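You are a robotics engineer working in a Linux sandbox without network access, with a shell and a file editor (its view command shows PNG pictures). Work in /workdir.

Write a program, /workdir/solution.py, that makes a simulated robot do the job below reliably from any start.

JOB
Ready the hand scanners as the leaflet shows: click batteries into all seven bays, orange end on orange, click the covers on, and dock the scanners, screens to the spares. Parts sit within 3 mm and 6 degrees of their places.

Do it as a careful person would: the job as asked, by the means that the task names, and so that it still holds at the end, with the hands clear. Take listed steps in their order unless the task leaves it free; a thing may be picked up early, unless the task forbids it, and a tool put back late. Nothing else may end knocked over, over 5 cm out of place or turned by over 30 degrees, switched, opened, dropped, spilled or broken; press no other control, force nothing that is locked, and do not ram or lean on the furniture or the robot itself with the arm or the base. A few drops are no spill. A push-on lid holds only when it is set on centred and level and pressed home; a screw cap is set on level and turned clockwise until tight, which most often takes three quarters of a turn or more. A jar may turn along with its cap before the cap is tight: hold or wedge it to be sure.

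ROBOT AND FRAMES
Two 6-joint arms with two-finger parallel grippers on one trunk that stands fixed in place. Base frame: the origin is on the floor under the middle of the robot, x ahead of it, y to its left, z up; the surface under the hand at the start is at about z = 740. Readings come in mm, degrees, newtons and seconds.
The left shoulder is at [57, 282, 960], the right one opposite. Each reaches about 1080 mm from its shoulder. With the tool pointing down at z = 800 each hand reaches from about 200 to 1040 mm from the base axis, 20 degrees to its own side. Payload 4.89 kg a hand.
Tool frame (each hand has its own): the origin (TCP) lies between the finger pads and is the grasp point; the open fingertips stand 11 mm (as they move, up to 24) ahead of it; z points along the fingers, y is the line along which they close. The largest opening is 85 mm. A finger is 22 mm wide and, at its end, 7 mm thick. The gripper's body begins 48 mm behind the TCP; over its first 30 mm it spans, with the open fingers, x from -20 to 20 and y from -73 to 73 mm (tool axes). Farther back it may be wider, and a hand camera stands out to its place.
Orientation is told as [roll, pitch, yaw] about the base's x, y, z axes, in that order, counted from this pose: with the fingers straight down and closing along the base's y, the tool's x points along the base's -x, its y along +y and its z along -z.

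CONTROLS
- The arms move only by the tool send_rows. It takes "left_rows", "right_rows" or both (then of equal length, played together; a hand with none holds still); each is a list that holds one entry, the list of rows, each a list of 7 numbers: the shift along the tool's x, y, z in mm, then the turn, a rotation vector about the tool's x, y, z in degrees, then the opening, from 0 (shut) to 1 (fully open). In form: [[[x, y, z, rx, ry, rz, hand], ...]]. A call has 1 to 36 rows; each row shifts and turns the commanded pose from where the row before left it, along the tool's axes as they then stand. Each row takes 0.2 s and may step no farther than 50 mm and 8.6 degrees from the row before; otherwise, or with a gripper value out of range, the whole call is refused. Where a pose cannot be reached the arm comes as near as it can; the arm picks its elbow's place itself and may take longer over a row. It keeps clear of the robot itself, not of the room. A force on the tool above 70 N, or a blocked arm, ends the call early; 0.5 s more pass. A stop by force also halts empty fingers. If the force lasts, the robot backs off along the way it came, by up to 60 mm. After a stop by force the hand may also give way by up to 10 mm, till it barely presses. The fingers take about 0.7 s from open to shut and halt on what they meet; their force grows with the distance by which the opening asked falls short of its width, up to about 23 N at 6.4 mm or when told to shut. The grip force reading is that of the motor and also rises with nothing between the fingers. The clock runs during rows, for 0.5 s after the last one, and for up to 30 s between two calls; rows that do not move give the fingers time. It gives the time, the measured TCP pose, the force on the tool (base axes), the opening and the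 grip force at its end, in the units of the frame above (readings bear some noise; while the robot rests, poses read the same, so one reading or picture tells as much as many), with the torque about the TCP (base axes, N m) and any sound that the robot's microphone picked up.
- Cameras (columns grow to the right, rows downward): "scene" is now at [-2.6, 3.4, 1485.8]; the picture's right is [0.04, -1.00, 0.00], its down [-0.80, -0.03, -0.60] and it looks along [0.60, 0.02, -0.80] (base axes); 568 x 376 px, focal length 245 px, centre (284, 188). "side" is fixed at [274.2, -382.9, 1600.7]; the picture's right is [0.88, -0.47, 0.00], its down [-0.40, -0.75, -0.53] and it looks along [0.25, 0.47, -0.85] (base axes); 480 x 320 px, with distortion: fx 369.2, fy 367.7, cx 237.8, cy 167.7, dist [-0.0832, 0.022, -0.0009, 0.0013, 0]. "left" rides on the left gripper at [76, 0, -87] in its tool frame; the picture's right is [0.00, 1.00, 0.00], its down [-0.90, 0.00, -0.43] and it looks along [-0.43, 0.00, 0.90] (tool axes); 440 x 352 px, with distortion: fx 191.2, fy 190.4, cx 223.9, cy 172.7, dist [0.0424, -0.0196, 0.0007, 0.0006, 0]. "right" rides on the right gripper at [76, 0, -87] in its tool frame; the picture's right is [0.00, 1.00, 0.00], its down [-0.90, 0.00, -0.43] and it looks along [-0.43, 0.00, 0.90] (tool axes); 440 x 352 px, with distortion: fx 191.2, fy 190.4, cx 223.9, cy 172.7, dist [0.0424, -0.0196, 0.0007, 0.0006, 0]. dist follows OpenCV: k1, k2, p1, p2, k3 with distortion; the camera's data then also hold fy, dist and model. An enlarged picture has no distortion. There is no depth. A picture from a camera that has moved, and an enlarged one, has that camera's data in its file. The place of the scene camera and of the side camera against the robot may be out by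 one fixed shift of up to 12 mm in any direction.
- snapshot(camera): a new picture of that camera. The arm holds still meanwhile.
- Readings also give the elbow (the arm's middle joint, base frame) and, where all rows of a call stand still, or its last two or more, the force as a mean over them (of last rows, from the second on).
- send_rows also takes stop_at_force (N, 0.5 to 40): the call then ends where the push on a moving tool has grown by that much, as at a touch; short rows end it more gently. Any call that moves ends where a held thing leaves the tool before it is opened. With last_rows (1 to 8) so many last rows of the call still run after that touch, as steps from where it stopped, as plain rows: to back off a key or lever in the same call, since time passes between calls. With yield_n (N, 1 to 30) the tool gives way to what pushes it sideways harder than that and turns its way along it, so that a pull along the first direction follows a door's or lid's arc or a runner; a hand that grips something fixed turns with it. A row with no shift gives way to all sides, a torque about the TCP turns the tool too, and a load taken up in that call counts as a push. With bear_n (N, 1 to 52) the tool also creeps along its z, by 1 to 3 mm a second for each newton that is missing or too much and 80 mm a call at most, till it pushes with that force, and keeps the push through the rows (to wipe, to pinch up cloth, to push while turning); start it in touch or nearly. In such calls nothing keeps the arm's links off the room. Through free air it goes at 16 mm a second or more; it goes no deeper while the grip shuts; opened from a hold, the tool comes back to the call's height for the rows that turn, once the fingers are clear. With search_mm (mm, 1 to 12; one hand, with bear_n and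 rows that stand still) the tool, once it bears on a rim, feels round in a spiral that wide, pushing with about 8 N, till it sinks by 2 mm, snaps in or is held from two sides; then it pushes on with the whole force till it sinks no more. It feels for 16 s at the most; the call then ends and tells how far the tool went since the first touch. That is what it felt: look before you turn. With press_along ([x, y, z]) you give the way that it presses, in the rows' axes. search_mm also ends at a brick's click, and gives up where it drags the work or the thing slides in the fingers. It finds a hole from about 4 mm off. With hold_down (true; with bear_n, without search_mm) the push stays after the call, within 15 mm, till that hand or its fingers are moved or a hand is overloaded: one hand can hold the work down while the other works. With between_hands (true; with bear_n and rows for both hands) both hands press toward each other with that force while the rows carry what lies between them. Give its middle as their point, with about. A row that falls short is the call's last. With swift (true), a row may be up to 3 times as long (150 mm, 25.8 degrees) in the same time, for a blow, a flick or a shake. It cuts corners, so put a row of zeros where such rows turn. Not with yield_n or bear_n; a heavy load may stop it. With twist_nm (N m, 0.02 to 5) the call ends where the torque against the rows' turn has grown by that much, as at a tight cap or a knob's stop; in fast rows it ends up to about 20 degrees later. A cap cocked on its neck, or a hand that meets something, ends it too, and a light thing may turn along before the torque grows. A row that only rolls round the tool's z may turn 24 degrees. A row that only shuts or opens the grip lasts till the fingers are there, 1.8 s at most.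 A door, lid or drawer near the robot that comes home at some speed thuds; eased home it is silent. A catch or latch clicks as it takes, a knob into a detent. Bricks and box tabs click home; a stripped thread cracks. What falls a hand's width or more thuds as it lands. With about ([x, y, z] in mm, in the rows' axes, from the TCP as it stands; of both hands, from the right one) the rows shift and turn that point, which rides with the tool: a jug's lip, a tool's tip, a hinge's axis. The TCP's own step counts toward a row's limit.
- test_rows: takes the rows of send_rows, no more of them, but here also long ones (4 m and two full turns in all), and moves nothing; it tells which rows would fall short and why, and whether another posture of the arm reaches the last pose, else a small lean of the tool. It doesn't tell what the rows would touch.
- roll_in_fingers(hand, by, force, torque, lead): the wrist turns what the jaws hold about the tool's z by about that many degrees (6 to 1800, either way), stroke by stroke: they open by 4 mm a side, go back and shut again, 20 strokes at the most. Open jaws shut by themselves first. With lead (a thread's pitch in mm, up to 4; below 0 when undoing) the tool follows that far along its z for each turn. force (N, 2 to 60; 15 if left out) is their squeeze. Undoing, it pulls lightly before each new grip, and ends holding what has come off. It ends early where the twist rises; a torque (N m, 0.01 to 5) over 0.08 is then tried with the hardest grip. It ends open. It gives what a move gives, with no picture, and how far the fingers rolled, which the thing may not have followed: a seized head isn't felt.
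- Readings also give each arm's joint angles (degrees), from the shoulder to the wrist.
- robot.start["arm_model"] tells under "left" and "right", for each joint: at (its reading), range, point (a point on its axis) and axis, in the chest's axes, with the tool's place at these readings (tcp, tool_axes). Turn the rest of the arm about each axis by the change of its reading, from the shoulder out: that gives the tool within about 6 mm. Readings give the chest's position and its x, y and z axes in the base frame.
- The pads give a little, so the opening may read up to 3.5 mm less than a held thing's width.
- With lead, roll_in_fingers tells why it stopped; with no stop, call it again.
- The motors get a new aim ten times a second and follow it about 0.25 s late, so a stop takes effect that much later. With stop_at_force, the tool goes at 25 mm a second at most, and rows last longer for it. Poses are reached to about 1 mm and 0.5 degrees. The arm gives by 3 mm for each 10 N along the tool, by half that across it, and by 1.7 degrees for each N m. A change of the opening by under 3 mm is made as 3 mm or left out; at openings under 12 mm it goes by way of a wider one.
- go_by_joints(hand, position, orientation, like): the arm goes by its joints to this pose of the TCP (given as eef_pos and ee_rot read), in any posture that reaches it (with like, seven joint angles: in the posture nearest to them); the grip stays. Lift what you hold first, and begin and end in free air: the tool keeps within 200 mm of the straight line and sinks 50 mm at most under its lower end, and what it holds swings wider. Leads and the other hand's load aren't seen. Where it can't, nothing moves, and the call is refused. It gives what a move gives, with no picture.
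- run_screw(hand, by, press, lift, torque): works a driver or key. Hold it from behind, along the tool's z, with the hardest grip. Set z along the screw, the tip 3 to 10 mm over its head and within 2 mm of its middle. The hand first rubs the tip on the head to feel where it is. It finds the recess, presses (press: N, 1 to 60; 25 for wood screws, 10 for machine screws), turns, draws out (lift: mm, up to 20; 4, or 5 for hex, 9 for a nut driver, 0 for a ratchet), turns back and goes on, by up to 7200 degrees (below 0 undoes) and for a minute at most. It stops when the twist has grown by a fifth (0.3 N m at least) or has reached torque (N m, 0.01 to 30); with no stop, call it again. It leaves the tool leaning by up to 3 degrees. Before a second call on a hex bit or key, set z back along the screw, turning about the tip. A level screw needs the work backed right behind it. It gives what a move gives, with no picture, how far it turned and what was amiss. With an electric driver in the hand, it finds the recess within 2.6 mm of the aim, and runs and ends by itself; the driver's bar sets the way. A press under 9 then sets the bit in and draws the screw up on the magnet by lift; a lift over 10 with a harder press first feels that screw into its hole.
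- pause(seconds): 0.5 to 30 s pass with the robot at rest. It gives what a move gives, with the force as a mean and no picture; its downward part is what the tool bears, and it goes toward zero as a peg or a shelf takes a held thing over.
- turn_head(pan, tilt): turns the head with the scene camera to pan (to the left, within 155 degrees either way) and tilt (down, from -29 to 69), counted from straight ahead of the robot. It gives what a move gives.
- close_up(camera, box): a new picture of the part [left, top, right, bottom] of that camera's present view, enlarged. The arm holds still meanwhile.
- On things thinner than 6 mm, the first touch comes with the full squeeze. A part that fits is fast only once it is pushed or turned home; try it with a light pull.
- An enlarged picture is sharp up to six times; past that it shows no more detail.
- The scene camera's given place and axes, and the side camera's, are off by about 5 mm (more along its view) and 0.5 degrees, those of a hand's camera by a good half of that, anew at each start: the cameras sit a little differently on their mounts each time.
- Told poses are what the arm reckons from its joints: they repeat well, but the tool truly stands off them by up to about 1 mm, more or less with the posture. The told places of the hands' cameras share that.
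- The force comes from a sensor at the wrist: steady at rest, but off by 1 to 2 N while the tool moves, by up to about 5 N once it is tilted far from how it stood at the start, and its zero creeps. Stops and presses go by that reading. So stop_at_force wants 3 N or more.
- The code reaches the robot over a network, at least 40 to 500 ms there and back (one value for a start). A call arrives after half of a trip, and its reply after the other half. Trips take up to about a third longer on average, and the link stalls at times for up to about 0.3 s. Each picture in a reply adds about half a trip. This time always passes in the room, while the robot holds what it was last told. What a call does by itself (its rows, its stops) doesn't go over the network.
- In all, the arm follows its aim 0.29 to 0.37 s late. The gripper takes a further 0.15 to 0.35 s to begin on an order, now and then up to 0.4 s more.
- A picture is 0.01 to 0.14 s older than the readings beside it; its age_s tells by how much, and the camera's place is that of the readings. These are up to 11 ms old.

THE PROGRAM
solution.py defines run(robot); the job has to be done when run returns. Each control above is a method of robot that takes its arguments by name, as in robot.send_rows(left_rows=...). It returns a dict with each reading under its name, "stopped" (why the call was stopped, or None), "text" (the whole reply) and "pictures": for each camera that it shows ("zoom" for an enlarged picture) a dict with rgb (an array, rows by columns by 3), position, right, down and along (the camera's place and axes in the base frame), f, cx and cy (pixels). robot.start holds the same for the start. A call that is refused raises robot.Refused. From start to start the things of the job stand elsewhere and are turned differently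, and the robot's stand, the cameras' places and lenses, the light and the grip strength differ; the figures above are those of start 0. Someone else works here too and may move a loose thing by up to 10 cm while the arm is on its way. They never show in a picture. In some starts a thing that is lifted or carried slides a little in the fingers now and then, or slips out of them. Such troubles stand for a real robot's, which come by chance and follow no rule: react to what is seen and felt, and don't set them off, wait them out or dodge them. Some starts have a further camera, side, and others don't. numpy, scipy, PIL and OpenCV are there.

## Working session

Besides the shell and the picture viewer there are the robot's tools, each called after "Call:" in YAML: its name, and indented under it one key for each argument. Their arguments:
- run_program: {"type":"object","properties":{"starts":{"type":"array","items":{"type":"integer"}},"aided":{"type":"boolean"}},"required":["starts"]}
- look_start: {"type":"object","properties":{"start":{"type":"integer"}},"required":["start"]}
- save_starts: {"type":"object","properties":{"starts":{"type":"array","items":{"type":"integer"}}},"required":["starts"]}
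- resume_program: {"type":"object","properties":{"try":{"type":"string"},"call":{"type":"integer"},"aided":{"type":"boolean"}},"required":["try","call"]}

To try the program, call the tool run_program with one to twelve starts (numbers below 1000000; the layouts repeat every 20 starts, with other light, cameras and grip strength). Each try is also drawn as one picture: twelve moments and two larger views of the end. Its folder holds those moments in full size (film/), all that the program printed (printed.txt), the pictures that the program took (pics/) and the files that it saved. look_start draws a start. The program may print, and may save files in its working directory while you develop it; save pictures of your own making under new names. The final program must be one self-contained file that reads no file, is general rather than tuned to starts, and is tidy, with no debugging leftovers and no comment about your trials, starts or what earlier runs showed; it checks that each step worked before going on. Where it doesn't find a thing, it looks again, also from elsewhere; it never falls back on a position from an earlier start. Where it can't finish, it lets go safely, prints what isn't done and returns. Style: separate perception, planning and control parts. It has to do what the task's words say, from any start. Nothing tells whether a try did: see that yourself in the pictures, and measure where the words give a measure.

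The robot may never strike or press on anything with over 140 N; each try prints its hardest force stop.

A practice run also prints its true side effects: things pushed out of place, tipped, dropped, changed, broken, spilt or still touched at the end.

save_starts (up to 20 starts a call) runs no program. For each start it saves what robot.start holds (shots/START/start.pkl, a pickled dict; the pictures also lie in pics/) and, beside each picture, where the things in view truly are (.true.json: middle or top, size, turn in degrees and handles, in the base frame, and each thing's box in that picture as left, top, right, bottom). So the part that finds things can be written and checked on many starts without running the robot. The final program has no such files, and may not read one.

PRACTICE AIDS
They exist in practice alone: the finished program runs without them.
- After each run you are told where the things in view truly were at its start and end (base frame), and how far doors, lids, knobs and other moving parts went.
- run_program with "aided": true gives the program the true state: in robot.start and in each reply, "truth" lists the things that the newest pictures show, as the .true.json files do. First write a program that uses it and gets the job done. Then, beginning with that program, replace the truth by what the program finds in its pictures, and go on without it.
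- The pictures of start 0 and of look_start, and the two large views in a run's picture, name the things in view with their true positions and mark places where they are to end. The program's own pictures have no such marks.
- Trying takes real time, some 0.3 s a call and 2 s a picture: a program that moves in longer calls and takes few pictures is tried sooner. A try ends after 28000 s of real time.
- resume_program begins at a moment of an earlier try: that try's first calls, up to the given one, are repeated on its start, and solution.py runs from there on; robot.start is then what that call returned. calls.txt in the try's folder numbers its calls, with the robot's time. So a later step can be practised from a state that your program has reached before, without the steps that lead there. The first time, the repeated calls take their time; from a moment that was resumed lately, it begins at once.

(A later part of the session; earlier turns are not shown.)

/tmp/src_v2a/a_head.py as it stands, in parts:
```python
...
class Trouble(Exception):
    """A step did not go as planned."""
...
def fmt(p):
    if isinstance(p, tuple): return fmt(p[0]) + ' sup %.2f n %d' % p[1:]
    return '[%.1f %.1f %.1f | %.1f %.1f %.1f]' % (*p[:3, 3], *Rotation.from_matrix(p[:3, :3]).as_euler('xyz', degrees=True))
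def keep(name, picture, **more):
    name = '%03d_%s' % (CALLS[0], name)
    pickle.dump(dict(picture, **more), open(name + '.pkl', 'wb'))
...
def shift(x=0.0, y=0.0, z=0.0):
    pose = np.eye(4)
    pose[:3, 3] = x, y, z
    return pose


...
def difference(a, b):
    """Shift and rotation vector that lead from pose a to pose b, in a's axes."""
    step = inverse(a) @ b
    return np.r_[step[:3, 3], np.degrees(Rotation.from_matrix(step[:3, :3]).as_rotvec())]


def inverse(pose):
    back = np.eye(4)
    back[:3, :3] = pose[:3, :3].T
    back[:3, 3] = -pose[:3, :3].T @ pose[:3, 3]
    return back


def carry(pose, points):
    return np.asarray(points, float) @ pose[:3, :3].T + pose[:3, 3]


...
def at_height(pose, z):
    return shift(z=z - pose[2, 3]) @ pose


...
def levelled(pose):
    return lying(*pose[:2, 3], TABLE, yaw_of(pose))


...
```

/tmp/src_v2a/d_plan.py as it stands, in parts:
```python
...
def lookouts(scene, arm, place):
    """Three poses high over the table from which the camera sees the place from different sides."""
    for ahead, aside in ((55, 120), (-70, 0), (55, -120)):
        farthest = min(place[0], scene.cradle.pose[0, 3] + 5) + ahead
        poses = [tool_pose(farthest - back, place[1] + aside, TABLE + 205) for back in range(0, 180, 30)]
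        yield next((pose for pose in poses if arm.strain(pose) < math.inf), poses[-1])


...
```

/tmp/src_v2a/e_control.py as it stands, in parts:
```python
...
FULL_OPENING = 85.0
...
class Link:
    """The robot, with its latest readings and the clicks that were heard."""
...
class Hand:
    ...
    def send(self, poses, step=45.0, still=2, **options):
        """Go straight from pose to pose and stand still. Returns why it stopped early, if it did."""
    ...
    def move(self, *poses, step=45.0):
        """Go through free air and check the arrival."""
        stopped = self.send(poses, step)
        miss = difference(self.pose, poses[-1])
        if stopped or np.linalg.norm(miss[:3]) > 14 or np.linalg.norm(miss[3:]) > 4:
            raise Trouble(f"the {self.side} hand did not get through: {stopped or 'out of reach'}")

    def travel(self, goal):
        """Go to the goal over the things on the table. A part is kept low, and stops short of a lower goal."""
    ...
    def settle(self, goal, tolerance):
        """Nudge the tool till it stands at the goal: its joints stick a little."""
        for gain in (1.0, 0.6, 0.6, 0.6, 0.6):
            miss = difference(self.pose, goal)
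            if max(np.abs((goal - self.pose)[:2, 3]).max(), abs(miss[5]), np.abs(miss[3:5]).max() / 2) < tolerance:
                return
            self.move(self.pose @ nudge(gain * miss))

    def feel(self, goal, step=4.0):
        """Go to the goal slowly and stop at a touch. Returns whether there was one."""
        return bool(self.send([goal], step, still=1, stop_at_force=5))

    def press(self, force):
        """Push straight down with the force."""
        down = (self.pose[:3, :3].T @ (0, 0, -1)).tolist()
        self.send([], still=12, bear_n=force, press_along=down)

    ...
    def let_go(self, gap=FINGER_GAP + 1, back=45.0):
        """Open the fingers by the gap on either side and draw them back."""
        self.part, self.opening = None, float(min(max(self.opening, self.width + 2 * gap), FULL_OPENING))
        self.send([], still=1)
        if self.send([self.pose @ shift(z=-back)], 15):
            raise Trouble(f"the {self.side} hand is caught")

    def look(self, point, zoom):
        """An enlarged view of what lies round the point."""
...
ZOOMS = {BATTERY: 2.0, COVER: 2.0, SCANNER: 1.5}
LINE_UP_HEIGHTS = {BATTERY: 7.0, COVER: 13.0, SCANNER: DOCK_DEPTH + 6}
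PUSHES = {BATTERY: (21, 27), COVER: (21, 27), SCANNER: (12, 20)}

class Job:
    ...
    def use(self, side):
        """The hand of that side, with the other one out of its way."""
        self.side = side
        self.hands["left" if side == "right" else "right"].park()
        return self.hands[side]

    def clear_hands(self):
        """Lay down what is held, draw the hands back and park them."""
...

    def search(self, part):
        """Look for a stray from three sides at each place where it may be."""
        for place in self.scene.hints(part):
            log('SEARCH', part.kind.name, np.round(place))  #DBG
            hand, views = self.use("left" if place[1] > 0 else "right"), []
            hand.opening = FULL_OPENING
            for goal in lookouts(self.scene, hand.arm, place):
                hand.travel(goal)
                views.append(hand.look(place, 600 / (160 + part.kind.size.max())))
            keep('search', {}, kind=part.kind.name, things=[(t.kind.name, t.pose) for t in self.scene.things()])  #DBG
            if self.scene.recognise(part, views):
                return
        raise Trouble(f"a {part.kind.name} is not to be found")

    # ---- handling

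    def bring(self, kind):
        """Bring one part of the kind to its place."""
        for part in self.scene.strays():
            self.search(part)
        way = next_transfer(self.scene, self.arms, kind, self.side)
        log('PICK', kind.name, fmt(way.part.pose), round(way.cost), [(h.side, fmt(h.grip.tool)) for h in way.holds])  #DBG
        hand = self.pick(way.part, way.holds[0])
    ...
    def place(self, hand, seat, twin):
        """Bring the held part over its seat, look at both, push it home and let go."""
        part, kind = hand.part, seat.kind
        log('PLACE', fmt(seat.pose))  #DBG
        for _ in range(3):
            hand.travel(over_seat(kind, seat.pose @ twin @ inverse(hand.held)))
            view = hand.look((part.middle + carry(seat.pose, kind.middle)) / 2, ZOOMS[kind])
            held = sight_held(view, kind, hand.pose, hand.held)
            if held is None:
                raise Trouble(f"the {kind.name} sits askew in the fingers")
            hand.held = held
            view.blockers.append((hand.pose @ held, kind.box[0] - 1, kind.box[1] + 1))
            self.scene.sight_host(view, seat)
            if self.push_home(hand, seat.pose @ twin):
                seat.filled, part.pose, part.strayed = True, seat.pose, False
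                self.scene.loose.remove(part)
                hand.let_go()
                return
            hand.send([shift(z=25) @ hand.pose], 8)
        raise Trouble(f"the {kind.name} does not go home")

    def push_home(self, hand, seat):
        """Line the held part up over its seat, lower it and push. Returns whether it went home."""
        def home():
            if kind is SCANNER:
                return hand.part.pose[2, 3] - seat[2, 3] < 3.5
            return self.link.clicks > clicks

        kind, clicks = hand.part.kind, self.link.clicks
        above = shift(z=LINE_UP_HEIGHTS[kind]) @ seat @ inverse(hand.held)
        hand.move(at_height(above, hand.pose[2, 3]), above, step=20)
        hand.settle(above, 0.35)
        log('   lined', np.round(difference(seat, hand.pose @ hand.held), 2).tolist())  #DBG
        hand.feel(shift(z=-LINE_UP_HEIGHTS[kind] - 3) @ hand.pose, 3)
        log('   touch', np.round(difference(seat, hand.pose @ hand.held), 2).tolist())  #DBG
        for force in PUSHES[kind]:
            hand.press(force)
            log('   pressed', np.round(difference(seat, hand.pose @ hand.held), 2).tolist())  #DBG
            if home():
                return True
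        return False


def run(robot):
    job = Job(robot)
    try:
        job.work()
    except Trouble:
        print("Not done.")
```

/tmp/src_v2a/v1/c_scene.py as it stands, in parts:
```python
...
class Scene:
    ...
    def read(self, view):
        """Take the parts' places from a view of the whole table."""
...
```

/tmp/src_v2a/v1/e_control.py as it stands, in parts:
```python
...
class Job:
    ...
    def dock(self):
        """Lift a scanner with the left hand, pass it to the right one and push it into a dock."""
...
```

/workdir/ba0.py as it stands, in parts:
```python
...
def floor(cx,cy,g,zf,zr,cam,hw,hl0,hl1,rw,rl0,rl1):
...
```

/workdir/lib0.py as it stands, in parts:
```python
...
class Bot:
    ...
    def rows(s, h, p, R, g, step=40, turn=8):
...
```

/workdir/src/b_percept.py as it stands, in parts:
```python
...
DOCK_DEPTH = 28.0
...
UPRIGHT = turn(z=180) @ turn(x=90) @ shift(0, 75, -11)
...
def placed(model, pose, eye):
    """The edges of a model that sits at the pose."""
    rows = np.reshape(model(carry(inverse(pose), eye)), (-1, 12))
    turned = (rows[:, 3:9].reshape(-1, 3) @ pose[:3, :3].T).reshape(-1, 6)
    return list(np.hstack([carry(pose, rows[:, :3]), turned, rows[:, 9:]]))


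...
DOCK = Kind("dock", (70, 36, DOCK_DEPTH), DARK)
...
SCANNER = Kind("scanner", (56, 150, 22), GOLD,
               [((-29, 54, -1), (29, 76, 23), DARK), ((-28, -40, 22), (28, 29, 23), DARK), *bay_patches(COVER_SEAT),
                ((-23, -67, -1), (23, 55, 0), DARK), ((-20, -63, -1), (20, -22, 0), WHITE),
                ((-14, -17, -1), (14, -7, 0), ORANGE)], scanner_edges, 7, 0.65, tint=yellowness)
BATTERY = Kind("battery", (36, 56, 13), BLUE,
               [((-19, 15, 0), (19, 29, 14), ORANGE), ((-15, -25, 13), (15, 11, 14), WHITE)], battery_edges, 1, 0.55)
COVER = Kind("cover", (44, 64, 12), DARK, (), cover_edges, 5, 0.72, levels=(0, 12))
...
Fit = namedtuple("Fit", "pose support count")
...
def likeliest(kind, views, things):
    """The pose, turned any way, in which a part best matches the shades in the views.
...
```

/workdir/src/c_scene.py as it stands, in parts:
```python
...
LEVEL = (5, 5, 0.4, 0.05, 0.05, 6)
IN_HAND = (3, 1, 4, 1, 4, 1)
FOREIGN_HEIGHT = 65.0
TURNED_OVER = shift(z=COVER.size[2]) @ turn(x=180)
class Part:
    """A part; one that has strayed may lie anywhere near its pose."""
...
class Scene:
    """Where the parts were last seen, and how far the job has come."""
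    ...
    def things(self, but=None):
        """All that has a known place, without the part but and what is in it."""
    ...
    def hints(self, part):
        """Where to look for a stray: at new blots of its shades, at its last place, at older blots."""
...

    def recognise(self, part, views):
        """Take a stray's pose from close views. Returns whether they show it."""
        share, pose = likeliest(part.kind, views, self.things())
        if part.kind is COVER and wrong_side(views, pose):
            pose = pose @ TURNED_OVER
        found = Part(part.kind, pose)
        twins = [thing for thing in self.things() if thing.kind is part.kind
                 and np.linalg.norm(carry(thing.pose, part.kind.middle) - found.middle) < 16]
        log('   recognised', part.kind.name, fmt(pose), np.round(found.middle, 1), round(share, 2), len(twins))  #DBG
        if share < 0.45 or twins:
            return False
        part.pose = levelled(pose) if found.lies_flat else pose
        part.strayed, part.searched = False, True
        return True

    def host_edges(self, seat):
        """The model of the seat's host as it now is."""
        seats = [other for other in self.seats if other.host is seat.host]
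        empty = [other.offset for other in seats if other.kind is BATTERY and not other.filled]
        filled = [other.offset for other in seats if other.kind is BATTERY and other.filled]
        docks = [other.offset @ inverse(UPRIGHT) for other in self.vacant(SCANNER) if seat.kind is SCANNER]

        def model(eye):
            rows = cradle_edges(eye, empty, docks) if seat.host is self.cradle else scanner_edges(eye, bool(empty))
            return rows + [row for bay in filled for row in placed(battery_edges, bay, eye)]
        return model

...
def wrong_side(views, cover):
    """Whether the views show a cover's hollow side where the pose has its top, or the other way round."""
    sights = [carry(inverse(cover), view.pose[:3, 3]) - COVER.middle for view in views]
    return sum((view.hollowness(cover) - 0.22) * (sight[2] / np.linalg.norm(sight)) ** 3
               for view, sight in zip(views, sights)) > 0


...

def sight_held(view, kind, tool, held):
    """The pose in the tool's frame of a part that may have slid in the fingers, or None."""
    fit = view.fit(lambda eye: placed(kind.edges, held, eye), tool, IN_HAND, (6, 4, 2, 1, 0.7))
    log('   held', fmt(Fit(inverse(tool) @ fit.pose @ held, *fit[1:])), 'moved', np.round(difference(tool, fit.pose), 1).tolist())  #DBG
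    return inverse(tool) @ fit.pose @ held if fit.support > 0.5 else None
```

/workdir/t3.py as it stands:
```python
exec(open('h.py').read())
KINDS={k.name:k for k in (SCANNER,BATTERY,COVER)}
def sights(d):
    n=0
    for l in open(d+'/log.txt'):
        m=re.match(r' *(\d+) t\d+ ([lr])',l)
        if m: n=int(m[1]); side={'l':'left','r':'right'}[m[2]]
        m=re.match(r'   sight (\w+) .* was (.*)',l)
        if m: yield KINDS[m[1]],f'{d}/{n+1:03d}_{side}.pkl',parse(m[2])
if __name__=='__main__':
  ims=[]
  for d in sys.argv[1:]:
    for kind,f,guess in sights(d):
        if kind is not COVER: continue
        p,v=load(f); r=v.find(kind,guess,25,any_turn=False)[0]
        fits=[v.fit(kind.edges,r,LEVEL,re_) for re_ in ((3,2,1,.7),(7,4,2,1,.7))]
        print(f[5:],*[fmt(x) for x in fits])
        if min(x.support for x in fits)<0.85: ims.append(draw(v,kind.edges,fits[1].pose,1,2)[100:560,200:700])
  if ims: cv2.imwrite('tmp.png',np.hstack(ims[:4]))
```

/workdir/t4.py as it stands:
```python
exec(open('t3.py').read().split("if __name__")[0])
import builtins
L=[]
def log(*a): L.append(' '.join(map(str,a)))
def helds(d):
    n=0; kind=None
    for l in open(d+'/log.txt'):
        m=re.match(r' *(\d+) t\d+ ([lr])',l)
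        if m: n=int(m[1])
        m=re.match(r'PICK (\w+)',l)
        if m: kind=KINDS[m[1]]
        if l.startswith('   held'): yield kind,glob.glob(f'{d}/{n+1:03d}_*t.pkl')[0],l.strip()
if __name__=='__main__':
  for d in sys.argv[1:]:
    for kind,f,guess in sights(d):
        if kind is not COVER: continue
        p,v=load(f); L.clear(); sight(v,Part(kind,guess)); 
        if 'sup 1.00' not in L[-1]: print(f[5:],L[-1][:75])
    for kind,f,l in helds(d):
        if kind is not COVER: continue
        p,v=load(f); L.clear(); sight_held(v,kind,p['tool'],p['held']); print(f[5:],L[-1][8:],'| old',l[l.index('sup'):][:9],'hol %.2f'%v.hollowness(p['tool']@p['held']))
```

View /workdir/tmp.png

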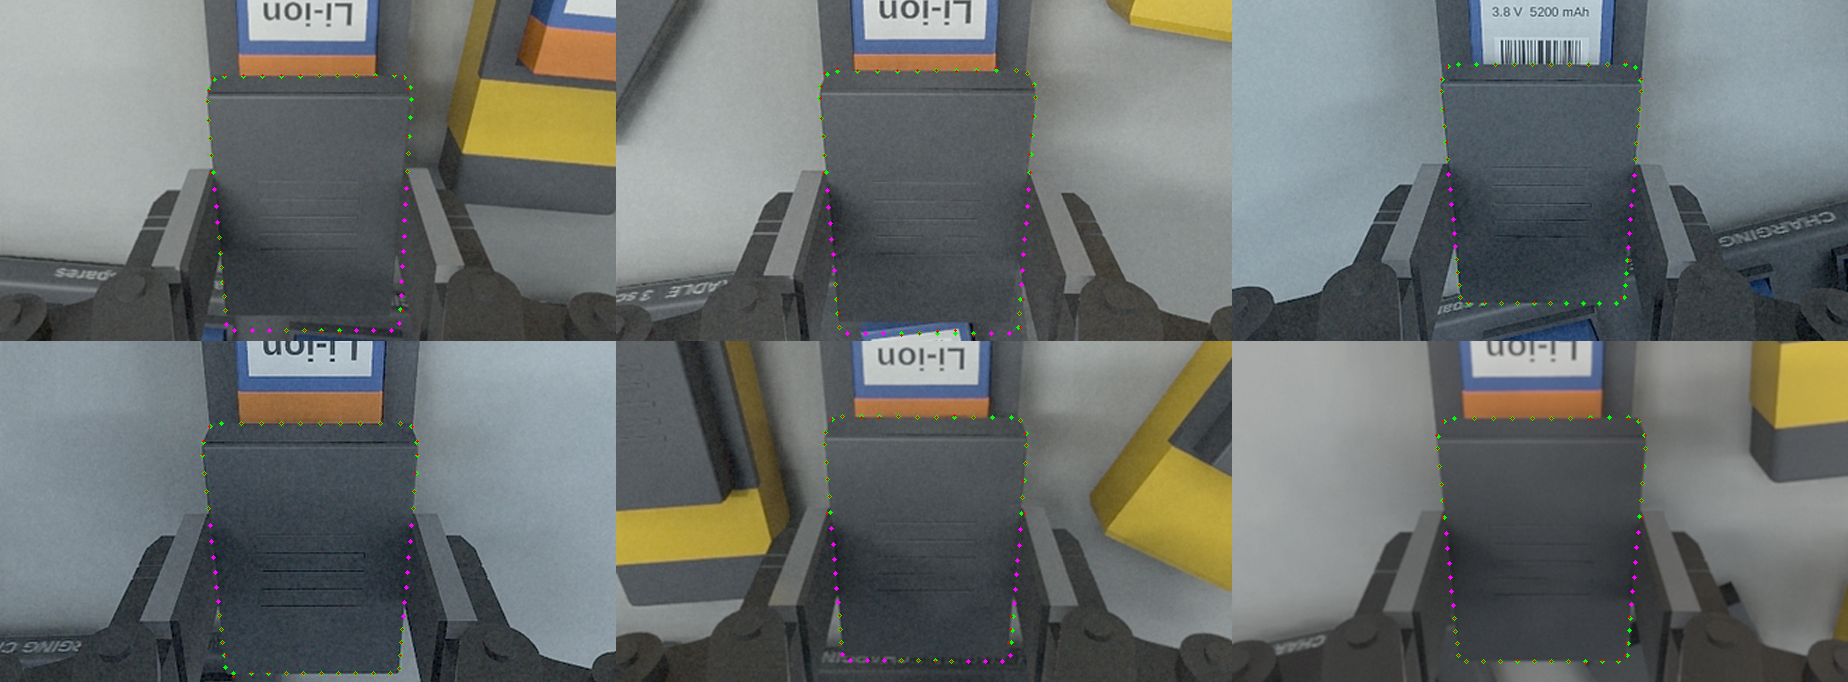

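```bash
cd /workdir; python3 - <<'E'
p='src/c_scene.py'; s=open(p).read()
old=s[s.index("def sight_held("):]
new='''def sight_held(view, kind, tool, held):
    """The pose in the tool's frame of a part that may have moved in the fingers, or None.

    It is taken to have turned only where that fits clearly better than a slide.
    """
    def fit(guess, spread, reaches):
        return view.fit(lambda eye: placed(kind.edges, held, eye), guess, spread, reaches)

    slid = fit(fit(tool, SLID, (6, 4, 2)).pose, TURNED, (1, 0.7))
    turned = fit(tool, TURNED, (6, 4, 2, 1, 0.7))
    best = turned if turned.support > slid.support + 0.12 else slid
    log('   held', fmt(Fit(inverse(tool) @ best.pose @ held, *best[1:])), 'moved', np.round(difference(tool, best.pose), 1).tolist(), round(slid.support, 2), round(turned.support, 2))  #DBG
    return inverse(tool) @ best.pose @ held if best.support > 0.45 else None
'''
s=s.replace(old,new)
s=s.replace("IN_HAND = (3, 1, 4, 1, 4, 1)\n","SLID = (3, 1, 4, 0.03, 0.03, 0.1)\nTURNED = (3, 1, 4, 1, 4, 1)\n")
open(p,'w').write(s)
E
python3 t4.py runs/014_start2 runs/015_start{0,1,3,26,24} | grep -v sight | sed 's/\[[^]]*\] sup/sup/; s/| old.*//' | cut -c1-170 | head -32
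```

```text
014_start2/142_left.pkl sup 0.90 n 38 moved [-0.1, 0.1, -0.2, 0.1, 0.2, 0.1] 0.9 0.9 
014_start2/156_left.pkl sup 0.98 n 41 moved [0.1, 0.1, 0.8, 0.0, 0.1, 0.2] 0.98 0.98 
014_start2/175_right.pkl sup 0.81 n 34 moved [-0.8, -0.1, 1.6, -0.7, 0.5, -0.6] 0.81 0.81 
015_start0/183_left.pkl sup 1.00 n 42 moved [-0.1, 0.1, 0.1, 0.1, -0.1, 0.1] 1.0 1.0 
015_start0/196_left.pkl sup 0.74 n 28 moved [2.2, 1.5, -5.8, 0.2, 0.7, -0.2] 0.74 0.71 
015_start0/211_right.pkl sup 0.76 n 26 moved [0.2, -0.1, -0.9, -0.2, -1.6, 0.3] 0.76 0.74 
015_start1/394_left.pkl sup 0.86 n 31 moved [-0.9, 0.0, 0.9, -0.1, 0.4, 0.1] 0.86 0.86 
015_start1/410_right.pkl sup 0.74 n 31 moved [-0.6, -0.0, -0.0, -0.2, 0.6, -0.1] 0.74 0.74 
015_start1/428_right.pkl sup 0.88 n 37 moved [0.2, 0.1, 0.6, 0.3, 0.2, 0.2] 0.88 0.88 
015_start3/139_left.pkl sup 0.81 n 34 moved [0.0, -0.2, 0.7, -0.2, 0.6, 0.1] 0.81 0.69 
015_start3/152_left.pkl sup 0.93 n 39 moved [0.5, -0.1, 0.0, -0.0, 0.4, -0.1] 0.93 0.93 
015_start3/171_right.pkl sup 0.93 n 39 moved [-0.1, -0.1, -0.0, -0.2, 0.4, 0.1] 0.93 0.93 
015_start26/140_left.pkl sup 0.71 n 30 moved [-0.2, -0.0, 4.7, -0.0, 0.0, 0.2] 0.71 0.71 
015_start26/158_left.pkl sup 0.89 n 33 moved [0.7, -0.1, 0.4, -0.0, 0.5, 0.2] 0.89 0.89 
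015_start26/173_right.pkl sup 0.85 n 35 moved [-2.6, 0.1, 0.8, -0.3, 0.3, -0.1] 0.85 0.85 
015_start24/143_left.pkl sup 0.74 n 31 moved [-0.5, -0.1, 1.4, -0.2, 0.3, -0.1] 0.74 0.79 
015_start24/174_left.pkl sup 0.91 n 31 moved [-0.8, -0.1, -0.9, -0.0, 0.3, 0.0] 0.91 0.91 
015_start24/183_right.pkl sup 0.74 n 32 moved [0.3, -0.3, 2.3, -0.8, 0.9, -0.1] 0.74 0.64 
015_start24/195_right.pkl sup 0.81 n 34 moved [-0.0, -0.1, -2.1, -0.1, 1.1, 0.2] 0.81 0.86 
015_start24/205_right.pkl sup 0.86 n 36 moved [-0.1, -0.2, -1.9, -0.0, 0.8, 0.6] 0.86 0.86 
015_start24/236_left.pkl sup 0.92 n 33 moved [-0.6, -0.1, -0.5, 0.1, 0.5, 0.2] 0.92 0.92 
015_start24/244_right.pkl sup 0.79 n 22 moved [1.1, -1.1, -13.1, -2.8, -3.6, 3.9] 0.33 0.79 
015_start24/251_right.pkl sup 0.60 n 24 moved [0.3, -0.1, -0.3, -1.2, -0.7, -0.6] 0.6 0.58 
015_start24/258_right.pkl sup 0.66 n 27 moved [-0.5, -0.5, 0.8, -1.9, -0.8, -1.1] 0.66 0.62 
015_start24/290_left.pkl sup 0.97 n 35 moved [0.4, 0.1, -0.7, 0.5, 0.4, -0.1] 0.97 0.97 
015_start24/298_right.pkl sup 0.79 n 34 moved [0.6, -0.2, 1.8, -0.6, 0.1, 0.2] 0.79 0.81 
015_start24/308_right.pkl sup 0.76 n 32 moved [-0.1, -0.1, -1.0, -0.3, 1.1, 0.0] 0.76 0.81 
015_start24/315_right.pkl sup 0.79 n 33 moved [0.1, -0.1, -1.9, 0.6, 0.6, 0.7] 0.79 0.9 
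015_start24/348_left.pkl sup 0.88 n 30 moved [0.2, -0.1, -1.5, 0.1, 0.4, -0.3] 0.88 0.88 
015_start24/356_right.pkl sup 0.92 n 23 moved [0.4, -0.6, -12.6, -1.9, -2.2, 2.0] 0.92 0.88 
015_start24/367_right.pkl sup 0.83 n 34 moved [0.5, -0.0, -0.9, -1.4, -2.1, -0.7] 0.83 0.83 
015_start24/375_right.pkl sup 0.71 n 30 moved [0.1, -0.0, -0.0, -0.1, 0.0, -0.1] 0.71 0.71 
```

```bash
cd /workdir; python3 - <<'E'
p='src/c_scene.py'; s=open(p).read()
old=s[s.index("def sight_held("):]
new='''def sight_held(view, kind, tool, held):
    """The pose in the tool's frame of a part that may have moved in the fingers, or None.

    Of the poses that fit about equally well, the one that has moved least is taken.
    """
    def merit(fit):
        return fit.support - np.abs(difference(tool, fit.pose)) @ (0.012, 0.05, 0.012, 0.03, 0.02, 0.03)

    def model(eye):
        return placed(kind.edges, held, eye)

    fits = [view.fit(model, tool @ shift(x, 0, z), IN_HAND, (2, 1, 0.7)) for x, z in product((0, -3, 3), (0, 4))]
    best = max(fits + [view.fit(model, tool, IN_HAND, (6, 4, 2, 1, 0.7))], key=merit)
    log('   held', fmt(Fit(inverse(tool) @ best.pose @ held, *best[1:])), 'moved', np.round(difference(tool, best.pose), 1).tolist())  #DBG
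    return inverse(tool) @ best.pose @ held if best.support > 0.45 else None
'''
s=s.replace(old,new)
s=s.replace("SLID = (3, 1, 4, 0.03, 0.03, 0.1)\nTURNED = (3, 1, 4, 1, 4, 1)\n","IN_HAND = (3, 1, 4, 1, 4, 1)\n")
open(p,'w').write(s)
E
python3 t4.py runs/014_start2 runs/015_start{0,1,3,26,24} | grep -v sight | sed 's/\[[^]]*\] sup/sup/; s/| old.*//' | cut -c1-170 | head -32
```

```text
014_start2/142_left.pkl sup 0.90 n 38 moved [-0.1, 0.1, -0.1, 0.1, 0.2, 0.1] 
014_start2/156_left.pkl sup 0.98 n 41 moved [0.1, 0.1, 0.8, 0.0, 0.1, 0.2] 
014_start2/175_right.pkl sup 0.81 n 34 moved [-0.8, -0.1, 1.6, -0.7, 0.5, -0.6] 
015_start0/183_left.pkl sup 1.00 n 42 moved [-0.1, 0.1, 0.1, 0.1, -0.1, 0.1] 
015_start0/196_left.pkl sup 0.75 n 27 moved [-0.3, 0.1, 0.4, -0.0, 0.5, -0.2] 
015_start0/211_right.pkl sup 0.72 n 26 moved [-0.7, -0.0, -0.0, 0.1, 0.5, 0.4] 
015_start1/394_left.pkl sup 0.86 n 31 moved [-0.9, 0.0, 0.9, -0.1, 0.4, 0.1] 
015_start1/410_right.pkl sup 0.74 n 31 moved [-0.6, -0.0, 0.0, -0.2, 0.6, -0.1] 
015_start1/428_right.pkl sup 0.90 n 38 moved [0.3, 0.1, 0.5, 0.3, 0.1, 0.2] 
015_start3/139_left.pkl sup 0.81 n 34 moved [0.0, -0.2, 0.7, -0.2, 0.7, 0.1] 
015_start3/152_left.pkl sup 0.93 n 39 moved [0.5, -0.1, 0.0, -0.0, 0.4, -0.1] 
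015_start3/171_right.pkl sup 0.93 n 39 moved [-0.1, -0.1, -0.0, -0.2, 0.4, 0.1] 
015_start26/140_left.pkl sup 0.71 n 30 moved [-0.2, -0.0, 4.7, -0.0, 0.0, 0.2] 
015_start26/158_left.pkl sup 0.89 n 33 moved [0.7, -0.0, 0.4, -0.0, 0.5, 0.2] 
015_start26/173_right.pkl sup 0.85 n 35 moved [-2.6, 0.1, 0.8, -0.3, 0.3, -0.1] 
015_start24/143_left.pkl sup 0.79 n 30 moved [-0.5, -0.1, 1.4, -0.0, 0.4, -0.1] 
015_start24/174_left.pkl sup 0.91 n 31 moved [-0.8, -0.1, -0.9, 0.0, 0.3, 0.0] 
015_start24/183_right.pkl sup 0.81 n 34 moved [0.3, -0.3, 2.4, -0.9, 1.0, -0.2] 
015_start24/195_right.pkl sup 0.81 n 34 moved [-0.0, -0.1, -2.1, -0.1, 1.2, 0.2] 
015_start24/205_right.pkl sup 0.86 n 36 moved [-0.1, -0.2, -1.9, 0.0, 0.8, 0.6] 
015_start24/236_left.pkl sup 0.92 n 33 moved [-0.6, -0.1, -0.5, 0.1, 0.5, 0.2] 
015_start24/244_right.pkl sup 0.79 n 22 moved [1.1, -1.1, -13.1, -2.8, -3.6, 3.9] 
015_start24/251_right.pkl sup 0.59 n 23 moved [0.2, -0.1, -0.3, -0.8, -1.3, -0.3] 
015_start24/258_right.pkl sup 0.68 n 28 moved [-0.6, -0.6, 1.0, -1.3, -0.7, -0.7] 
015_start24/290_left.pkl sup 0.97 n 35 moved [0.6, -0.0, -0.8, 0.3, 0.3, -0.1] 
015_start24/298_right.pkl sup 0.86 n 36 moved [0.5, -0.3, 2.0, -1.2, 0.3, -0.0] 
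015_start24/308_right.pkl sup 0.92 n 44 moved [-1.9, -1.1, 2.2, -0.3, 1.8, -0.1] 
015_start24/315_right.pkl sup 0.90 n 38 moved [-0.9, -0.1, -1.0, -0.0, 3.6, 0.1] 
015_start24/348_left.pkl sup 0.88 n 30 moved [0.2, -0.1, -1.5, 0.2, 0.4, -0.3] 
015_start24/356_right.pkl sup 0.88 n 23 moved [0.6, -0.7, -12.8, -1.9, -2.5, 2.1] 
015_start24/367_right.pkl sup 0.83 n 35 moved [0.5, -0.1, -0.8, -1.5, -2.2, -0.8] 
015_start24/375_right.pkl sup 0.82 n 37 moved [0.2, -0.0, -0.1, -0.4, 0.5, -0.1] 
```

```bash
cd /workdir; python3 - <<'E'
p='src/c_scene.py'; s=open(p).read()
old=s[s.index("    def recognise(self, part, views):"):s.index("    def host_edges(")]
new='''    def recognise(self, part, views):
        """Take a stray's pose from close views, if they show it. Returns where it seems to be, if anywhere."""
        share, pose = likeliest(part.kind, views, self.things())
        if part.kind is COVER and wrong_side(views, pose):
            pose = pose @ TURNED_OVER
        found = Part(part.kind, pose)
        known = any(thing.kind is part.kind and np.linalg.norm(carry(thing.pose, part.kind.middle) - found.middle) < 12
                    for thing in self.things())
        log('   recognised', part.kind.name, fmt(pose), np.round(found.middle, 1), round(share, 2), known)  #DBG
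        if share > 0.47 and not known:
            part.pose = levelled(pose) if found.lies_flat else pose
            part.strayed, part.searched = False, True
        return found.middle if share > 0.3 and not known else None

'''
s=s.replace(old,new)
s+='''

def stands_docked(view, seat):
    """Whether a close view shows a scanner standing straight and deep in its dock."""
    view.blockers.append((seat.pose @ inverse(UPRIGHT), *DOCK.box))
    fit = view.fit(scanner_edges, seat.pose, (3, 3, 3, 3, 3, 3))
    off = difference(seat.pose, fit.pose)
    log('   docked', fmt(fit), np.round(off, 1).tolist())  #DBG
    return fit.support > 0.5 and np.abs(off[:3]).max() < 3.5 and np.abs(off[3:]).max() < 5
'''
open(p,'w').write(s)

p='src/e_control.py'; s=open(p).read()
old=s[s.index("    def search(self, part):"):s.index("    # ---- handling")]
new='''    def search(self, part):
        """Look for a stray at each place where it may be; where it half shows, look once more right there."""
        for place in self.scene.hints(part):
            seeming = self.scene.recognise(part, self.look_round(place, part.kind))
            if part.strayed and seeming is not None and np.linalg.norm(seeming - place) > 30:
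                self.scene.recognise(part, self.look_round(seeming, part.kind))
            if not part.strayed:
                return
        raise Trouble(f"a {part.kind.name} is not to be found")

    def look_round(self, place, kind):
        """Views of the place from three sides, wide enough for a part of the kind."""
        log('SEARCH', kind.name, np.round(place))  #DBG
        hand, views = self.use("left" if place[1] > 0 else "right"), []
        hand.opening = FULL_OPENING
        for goal in lookouts(self.scene, hand.arm, place):
            hand.travel(goal)
            views.append(hand.look(place, 600 / (160 + kind.size.max())))
        keep('search', {}, kind=kind.name, things=[(t.kind.name, t.pose) for t in self.scene.things()], truth=self.link.readings.get('truth'))  #DBG
        return views

'''
s=s.replace(old,new)
old=s[s.index("            if self.push_home(hand, seat.pose @ twin):"):]
new='''            if self.push_home(hand, seat.pose @ twin):
                hand.let_go()
                if kind is SCANNER and not stands_docked(hand.look(part.middle, ZOOMS[kind]), seat):
                    raise Trouble("the scanner does not stand in its dock")
                seat.filled, part.pose, part.strayed = True, seat.pose, False
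                self.scene.loose.remove(part)
                return
            hand.send([shift(z=25) @ hand.pose], 8)
        raise Trouble(f"the {kind.name} does not go home")

    def push_home(self, hand, seat):
        """Line the held part up over its seat, lower it and push.

        Returns whether it went home: a battery or a cover clicks, a scanner reaches the dock's floor.
        """
        def height():
            return hand.part.pose[2, 3] - seat[2, 3]

        kind, clicks = hand.part.kind, self.link.clicks
        above = shift(z=LINE_UP_HEIGHTS[kind]) @ seat @ inverse(hand.held)
        hand.move(at_height(above, hand.pose[2, 3]), above, step=20)
        hand.settle(above, 0.35)
        log('   lined', np.round(difference(seat, hand.pose @ hand.held), 2).tolist())  #DBG
        hand.feel(shift(z=-LINE_UP_HEIGHTS[kind] - 3) @ hand.pose, 3)
        log('   touch', np.round(difference(seat, hand.pose @ hand.held), 2).tolist())  #DBG
        for force in PUSHES[kind] if height() < PUSH_HEIGHTS[kind] else ():
            hand.press(force)
            log('   pressed', np.round(difference(seat, hand.pose @ hand.held), 2).tolist())  #DBG
            if height() < 3.5 if kind is SCANNER else self.link.clicks > clicks:
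                return True
        return False

    def give_up(self):
        """Let go safely and tell what is left to do."""
        for _ in range(3):
            try:
                self.clear_hands()
                break
            except Trouble as trouble:
                print(f"Trouble: {trouble}.")
        done = [sum(seat.filled for seat in self.scene.seats if seat.kind is kind) for kind in (BATTERY, COVER, SCANNER)]
        print("Not done: {} batteries to click in, {} covers to click on, {} scanners to dock.".format(*np.subtract((7, 3, 3), done)))


def run(robot):
    job = Job(robot)
    try:
        job.work()
    except Trouble:
        job.give_up()
'''
s=s.replace(old,new)
s=s.replace("PUSHES = {","PUSH_HEIGHTS = {BATTERY: 6.0, COVER: 7.0, SCANNER: DOCK_DEPTH - 6}\nPUSHES = {")
open(p,'w').write(s)
E
cat > src/x_drop.py <<'E'

# ---- practice only: let go of parts on purpose, to try the recovery
DROPS = dict(battery=[3, 0.12], cover=[3, 0.25], scanner=[3, 0.2])
_rng = [None]
_call = Link.call
_init = Job.__init__
def __init__(self, robot):
    _init(self, robot); self.link.job = self
    _rng[0] = np.random.default_rng(int(abs(robot.start['left_eef_pos'][0] * 1e3 + robot.start['pictures']['scene']['rgb'].sum()) % 1e6))
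Job.__init__ = __init__
def call(self, control, **a):
    if control == 'send_rows' and len(a) == 1:
        side = list(a)[0][:-5]; hand = self.job.hands[side]; rows = a[side + '_rows'][0]
        if hand.part and len(rows) > 4 and not all(h.part for h in self.job.hands.values()):
            d = DROPS[hand.part.kind.name]
            if d[0] and _rng[0].random() < d[1] * min(2, len(rows) / 8):
                d[0] -= 1; k = int(_rng[0].integers(0, len(rows) - 3)); op = min(1.0, (hand.width + 9) / 85)
                log('DROP', hand.part.kind.name, k, len(rows))
                _call(self, control, **{side + '_rows': [rows[:k] + [r[:6] + [op] for r in rows[k:k + 4]] + [[0] * 6 + [op]] * 2]})
                up = (hand.pose[:3, :3].T @ (0, 0, 30)).tolist() + [0, 0, 0, op]
                _call(self, control, **{side + '_rows': [[up]]})
                hand.opening = hand.width; name, hand.part.pose = hand.part.kind.name, shift(z=-30) @ hand.pose @ hand.held; hand.part = None
                raise Trouble('drop')
    return _call(self, control, **a)
Link.call = call
_rec = Scene.recognise
def recognise(self, part, views):
    r = _rec(self, part, views)
    for t in JOB[0].link.readings.get('truth') or []:
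        if part.kind.name in t['name'].split()[-1] and r is not None:
            m = np.array(t.get('middle') or t.get('centre') or t.get('center'))
            if np.linalg.norm(m - r) < 40: log('   truth', np.round(m - r, 1), {k: v for k, v in t.items() if k not in ('name', 'size', 'box', 'boxes', 'handles')})
    return r
Scene.recognise = recognise
JOB = [None]
_work = Job.work
def work(self): JOB[0] = self; return _work(self)
Job.work = work
E
cat shots/0/*scene*.true.json 2>/dev/null | head -c 900; ls shots/0; python3 build.py x_drop.py; rm -f CHECK
```

```text
pics
start.pkl
1619 lines
```

```bash
cd /workdir; ls shots/0/pics; cat shots/0/pics/*scene*.true.json | head -c 900; grep -n "tilt" -r runs/*/printed.txt | head -3 | cut -c1-400
```

```text
000_left.json
000_left.png
000_left.true.json
000_right.json
000_right.png
000_right.true.json
000_scene.json
000_scene.png
000_scene.true.json
000_side.json
000_side.png
000_side.true.json
{"time_s": 0.0, "things": [{"name": "charging cradle", "centre": [639.0, 105.0, 762.0], "size": [270.0, 155.0, 44.0], "yaw": -94.0, "tilt": 0, "foot_top_z": [740.0, 784.0], "box": [227, 150, 301, 190]}, {"name": "hand scanner", "centre": [455.0, 322.0, 751.0], "size": [56.0, 150.0, 22.0], "yaw": 59.0, "tilt": 0, "foot_top_z": [740.0, 762.0], "box": [176, 189, 220, 229]}, {"name": "hand scanner", "centre": [439.0, 205.0, 751.0], "size": [56.0, 150.0, 22.0], "yaw": -94.0, "tilt": 0, "foot_top_z": [740.0, 762.0], "box": [217, 193, 244, 235]}, {"name": "hand scanner", "centre": [447.0, 124.0, 751.0], "size": [56.0, 150.0, 22.0], "yaw": -88.0, "tilt": 0, "foot_top_z": [740.0, 762.0], "box": [244, 193, 264, 233]}, {"name": "scanner battery", "centre": [647.0, -236.0, 746.0], "size": [36.0, 56.0, 13.0], "yaw": -64.0, "tilt": 0, "foot_top_z":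 [740.0, 753.0], "box": [344, 165, 360, 179]}, {"name"runs/002_start0/printed.txt:29:head pan, tilt: [2.3, 53.0]
runs/002_start0/printed.txt:54:head pan, tilt: [2.3, 53.0]
runs/002_start0/printed.txt:62:[{'name': 'charging cradle', 'centre': [639.0, 105.0, 762.0], 'size': [270.0, 155.0, 44.0], 'yaw': -94.0, 'tilt': 0, 'foot_top_z': [740.0, 784.0]}, {'name': 'hand scanner', 'centre': [455.0, 322.0, 751.0], 'size': [56.0, 150.0, 22.0], 'yaw': 59.0, 'tilt': 0, 'foot_top_z': [740.0, 762.0]}, {'name': 'hand scanner', 'centre': [439.0, 205.0, 751.0], 'size': [56.0, 150.0,
```

Call:
run_program:
  starts: [27,28,29,30]
  aided: true

```text
start 27: the program ran to its end; ended at 588 s after 268 calls; force stops 0; side effects: none; picture: runs/016_start27/film.png
truly, at the start (base frame, mm): charging cradle middle [741.0, 10.0, 762.0], turned -85.0 degrees; hand scanner middle [527.0, 245.0, 751.0], turned -82.0 degrees; hand scanner middle [545.0, 161.0, 751.0], turned -92.0 degrees; hand scanner middle [547.0, 76.0, 751.0], turned -91.0 degrees; scanner battery middle [581.0, -312.0, 746.0], turned -173.0 degrees; scanner battery middle [582.0, -89.0, 746.0], turned -83.0 degrees; scanner battery middle [633.0, -214.0, 746.0], turned -12.0 degrees; scanner battery middle [794.0, -261.0, 746.0], turned -26.0 degrees; scanner battery middle [498.0, -231.0, 746.0], turned -130.0 degrees; scanner battery middle [484.0, -316.0, 746.0], turned 41.0 degrees; scanner battery middle [663.0, -315.0, 746.0], turned 98.0 degrees; battery cover middle [823.0, 219.0, 746.0], turned -86.0 degrees; battery cover middle [668.0, 342.0, 746.0], turned -1.0 degrees; battery cover middle [579.0, -7.0, 746.0], turned -107.0 degrees; red end stop middle [685.0, 430.0, 771.0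], turned 0.0 degrees; bearing block middle [617.0, 410.0, 751.0], turned -90.0 degrees
truly, at the end (base frame, mm): charging cradle middle [741.0, 11.0, 762.0], turned -85.0 degrees; hand scanner middle [527.0, 245.0, 751.0], turned -82.0 degrees; hand scanner middle [545.0, 161.0, 751.0], turned -92.0 degrees; hand scanner middle [547.0, 76.0, 751.0], turned -91.0 degrees; scanner battery middle [581.0, -313.0, 746.0], turned -174.0 degrees; scanner battery middle [582.0, -89.0, 746.0], turned -83.0 degrees; scanner battery middle [707.0, -25.0, 763.0], turned -85.0 degrees; scanner battery middle [713.0, -89.0, 763.0], turned -85.0 degrees; scanner battery middle [498.0, -231.0, 746.0], turned -130.0 degrees; scanner battery middle [484.0, -316.0, 746.0], turned 41.0 degrees; scanner battery middle [663.0, -315.0, 746.0], turned 98.0 degrees; battery cover middle [823.0, 219.0, 746.0], turned -86.0 degrees; battery cover middle [668.0, 342.0, 746.0], turned -1.0 degrees; battery cover middle [579.0, -7.0, 746.0], turned -107.0 degrees; guide rail middle [497.0, 720.0, 751.0], turned -90.0 degrees; bearing block middle [505.0, 520.0, 751.0], turned -93.0 degrees
Trouble: drop.
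Trouble: drop.
Trouble: a battery is not to be found.
Trouble: a battery is not to be found.
Trouble: a battery is not to be found.
Trouble: a battery is not to be found.
Trouble: a battery is not to be found.
Trouble: a battery is not to be found.
Trouble: a battery is not to be found.
Not done: 5 batteries to click in, 3 covers to click on, 3 scanners to dock.

start 28: the program ran to its end; ended at 1386 s after 604 calls; force stops 0; side effects: none; picture: runs/016_start28/film.png
truly, at the start (base frame, mm): charging cradle middle [642.0, 77.0, 762.0], turned -96.0 degrees; hand scanner middle [580.0, 401.0, 751.0], turned 92.0 degrees; hand scanner middle [458.0, 280.0, 751.0], turned -82.0 degrees; hand scanner middle [450.0, 123.0, 751.0], turned -97.0 degrees; scanner battery middle [500.0, -76.0, 746.0], turned -6.0 degrees; scanner battery middle [592.0, -174.0, 746.0], turned 87.0 degrees; scanner battery middle [488.0, -210.0, 746.0], turned -115.0 degrees; scanner battery middle [669.0, -123.0, 746.0], turned -91.0 degrees; scanner battery middle [568.0, -107.0, 746.0], turned 92.0 degrees; scanner battery middle [407.0, -111.0, 746.0], turned -99.0 degrees; scanner battery middle [369.0, -183.0, 746.0], turned -123.0 degrees; battery cover middle [715.0, 283.0, 746.0], turned -17.0 degrees; battery cover middle [591.0, 295.0, 746.0], turned -29.0 degrees; battery cover middle [404.0, -18.0, 746.0], turned -137.0 degrees; red end stop middle [585.0, 530.0, 771.0], turned 0.0 degrees; track thumb nut middle [659.0, 510.0, 756.0], turned -90.0 degrees
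truly, at the end (base frame, mm): charging cradle middle [642.0, 77.0, 762.0], turned -96.0 degrees; hand scanner middle [689.0, 72.0, 831.0], turned 84.0 degrees; hand scanner middle [459.0, 280.0, 751.0], turned -82.0 degrees; hand scanner middle [576.0, -139.0, 763.0], turned 4.0 degrees; scanner battery middle [576.0, -135.0, 749.0], turned 4.0 degrees; scanner battery middle [455.0, 279.0, 765.0], turned -82.0 degrees; scanner battery middle [594.0, -14.0, 763.0], turned -96.0 degrees; scanner battery middle [601.0, 49.0, 763.0], turned -96.0 degrees; scanner battery middle [703.0, 71.0, 827.0], turned 84.0 degrees; scanner battery middle [614.0, 177.0, 763.0], turned -96.0 degrees; scanner battery middle [608.0, 113.0, 763.0], turned -96.0 degrees; battery cover middle [706.0, 71.0, 827.0], turned -96.0 degrees; battery cover middle [455.0, 279.0, 768.0], turned -82.0 degrees; battery cover middle [576.0, -135.0, 746.0], turned 4.0 degrees; bearing block middle [461.0, 620.0, 751.0], turned -91.0 degrees; bearing block middle [405.0, 565.0, 751.0], turned -90.0 degrees
Trouble: drop.
Trouble: drop.
Trouble: drop.
Trouble: a scanner is not to be found.
Trouble: a scanner is not to be found.
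Trouble: the left hand did not get through: out of reach.
Trouble: a scanner is not to be found.
Trouble: a scanner is not to be found.
Trouble: a scanner is not to be found.
Trouble: a scanner is not to be found.
Not done: 0 batteries to click in, 0 covers to click on, 2 scanners to dock.

start 29: the program ran to its end; ended at 838 s after 392 calls; force stops 0; side effects: none; picture: runs/016_start29/film.png
truly, at the start (base frame, mm): charging cradle middle [687.0, -57.0, 762.0], turned -89.0 degrees; hand scanner middle [503.0, 251.0, 751.0], turned 57.0 degrees; hand scanner middle [485.0, 110.0, 751.0], turned -98.0 degrees; hand scanner middle [489.0, 20.0, 751.0], turned -96.0 degrees; scanner battery middle [549.0, -108.0, 746.0], turned -77.0 degrees; scanner battery middle [558.0, -185.0, 746.0], turned -85.0 degrees; scanner battery middle [741.0, -287.0, 746.0], turned 37.0 degrees; scanner battery middle [638.0, -278.0, 746.0], turned 129.0 degrees; scanner battery middle [457.0, -168.0, 746.0], turned -85.0 degrees; scanner battery middle [461.0, -253.0, 746.0], turned -84.0 degrees; scanner battery middle [551.0, -312.0, 746.0], turned -116.0 degrees; battery cover middle [629.0, 146.0, 746.0], turned -167.0 degrees; battery cover middle [705.0, 259.0, 746.0], turned 33.0 degrees; battery cover middle [454.0, -86.0, 746.0], turned 31.0 degrees; bearing block middle [511.0, 360.0, 751.0], turned -92.0 degrees; bearing block middle [567.0, 360.0, 751.0], turned -90.0 degrees
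truly, at the end (base frame, mm): charging cradle middle [687.0, -57.0, 762.0], turned -89.0 degrees; hand scanner middle [503.0, 252.0, 751.0], turned 57.0 degrees; hand scanner middle [485.0, 110.0, 751.0], turned -98.0 degrees; hand scanner middle [489.0, 21.0, 751.0], turned -96.0 degrees; scanner battery middle [481.0, 111.0, 765.0], turned -99.0 degrees; scanner battery middle [649.0, -26.0, 763.0], turned -89.0 degrees; scanner battery middle [506.0, 249.0, 765.0], turned 57.0 degrees; scanner battery middle [650.0, -90.0, 763.0], turned -89.0 degrees; scanner battery middle [485.0, 21.0, 765.0], turned -96.0 degrees; scanner battery middle [461.0, -253.0, 746.0], turned -82.0 degrees; scanner battery middle [651.0, -154.0, 763.0], turned -89.0 degrees; battery cover middle [629.0, 146.0, 746.0], turned -167.0 degrees; battery cover middle [705.0, 259.0, 746.0], turned 33.0 degrees; battery cover middle [454.0, -86.0, 746.0], turned 31.0 degrees; guide rail middle [447.0, 670.0, 751.0], turned -90.0 degrees; guide rail middle [513.0, 670.0, 751.0], turned -90.0 degrees
Trouble: drop.
Trouble: drop.
Trouble: the scanner is not where it was seen.
Trouble: drop.
Trouble: a battery is not to be found.
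Trouble: a battery is not to be found.
Trouble: a battery is not to be found.
Trouble: a battery is not to be found.
Trouble: a battery is not to be found.
Trouble: a battery is not to be found.
Trouble: a battery is not to be found.
Not done: 1 batteries to click in, 3 covers to click on, 3 scanners to dock.

start 30: the program ran to its end; ended at 842 s after 394 calls; force stops 0; side effects: none; picture: runs/016_start30/film.png
truly, at the start (base frame, mm): charging cradle middle [639.0, -33.0, 762.0], turned -90.0 degrees; hand scanner middle [465.0, 298.0, 751.0], turned -106.0 degrees; hand scanner middle [522.0, 181.0, 751.0], turned -89.0 degrees; hand scanner middle [438.0, 88.0, 751.0], turned -91.0 degrees; scanner battery middle [477.0, -98.0, 746.0], turned -61.0 degrees; scanner battery middle [541.0, -256.0, 746.0], turned 40.0 degrees; scanner battery middle [705.0, -303.0, 746.0], turned -6.0 degrees; scanner battery middle [625.0, -233.0, 746.0], turned -106.0 degrees; scanner battery middle [394.0, 3.0, 746.0], turned -110.0 degrees; scanner battery middle [394.0, -99.0, 746.0], turned 48.0 degrees; scanner battery middle [421.0, -229.0, 746.0], turned 21.0 degrees; battery cover middle [677.0, 183.0, 746.0], turned 77.0 degrees; battery cover middle [646.0, 281.0, 746.0], turned 139.0 degrees; battery cover middle [505.0, -2.0, 746.0], turned 43.0 degrees; red end stop middle [585.0, 430.0, 771.0], turned 0.0 degrees; track thumb nut middle [659.0, 410.0, 756.0], turned -90.0 degrees
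truly, at the end (base frame, mm): charging cradle middle [639.0, -33.0, 762.0], turned -90.0 degrees; hand scanner middle [686.0, 56.0, 831.0], turned 90.0 degrees; hand scanner middle [686.0, -34.0, 831.0], turned 90.0 degrees; hand scanner middle [685.0, -123.0, 831.0], turned 90.0 degrees; scanner battery middle [601.0, -1.0, 763.0], turned -90.0 degrees; scanner battery middle [699.0, -34.0, 827.0], turned 90.0 degrees; scanner battery middle [601.0, 63.0, 763.0], turned -90.0 degrees; scanner battery middle [601.0, -65.0, 763.0], turned -90.0 degrees; scanner battery middle [699.0, 56.0, 827.0], turned 90.0 degrees; scanner battery middle [699.0, -123.0, 827.0], turned 90.0 degrees; scanner battery middle [601.0, -129.0, 763.0], turned -90.0 degrees; battery cover middle [703.0, 56.0, 827.0], turned 90.0 degrees; battery cover middle [703.0, -34.0, 827.0], turned -90.0 degrees; battery cover middle [703.0, -123.0, 827.0], turned 90.0 degrees; short divider middle [509.0, -655.0, 775.0], turned -90.0 degrees; guide rail middle [397.0, 720.0, 751.0], turned -90.0 degrees
Trouble: drop.
Trouble: drop.
Trouble: drop.
Trouble: drop.
Trouble: drop.
```

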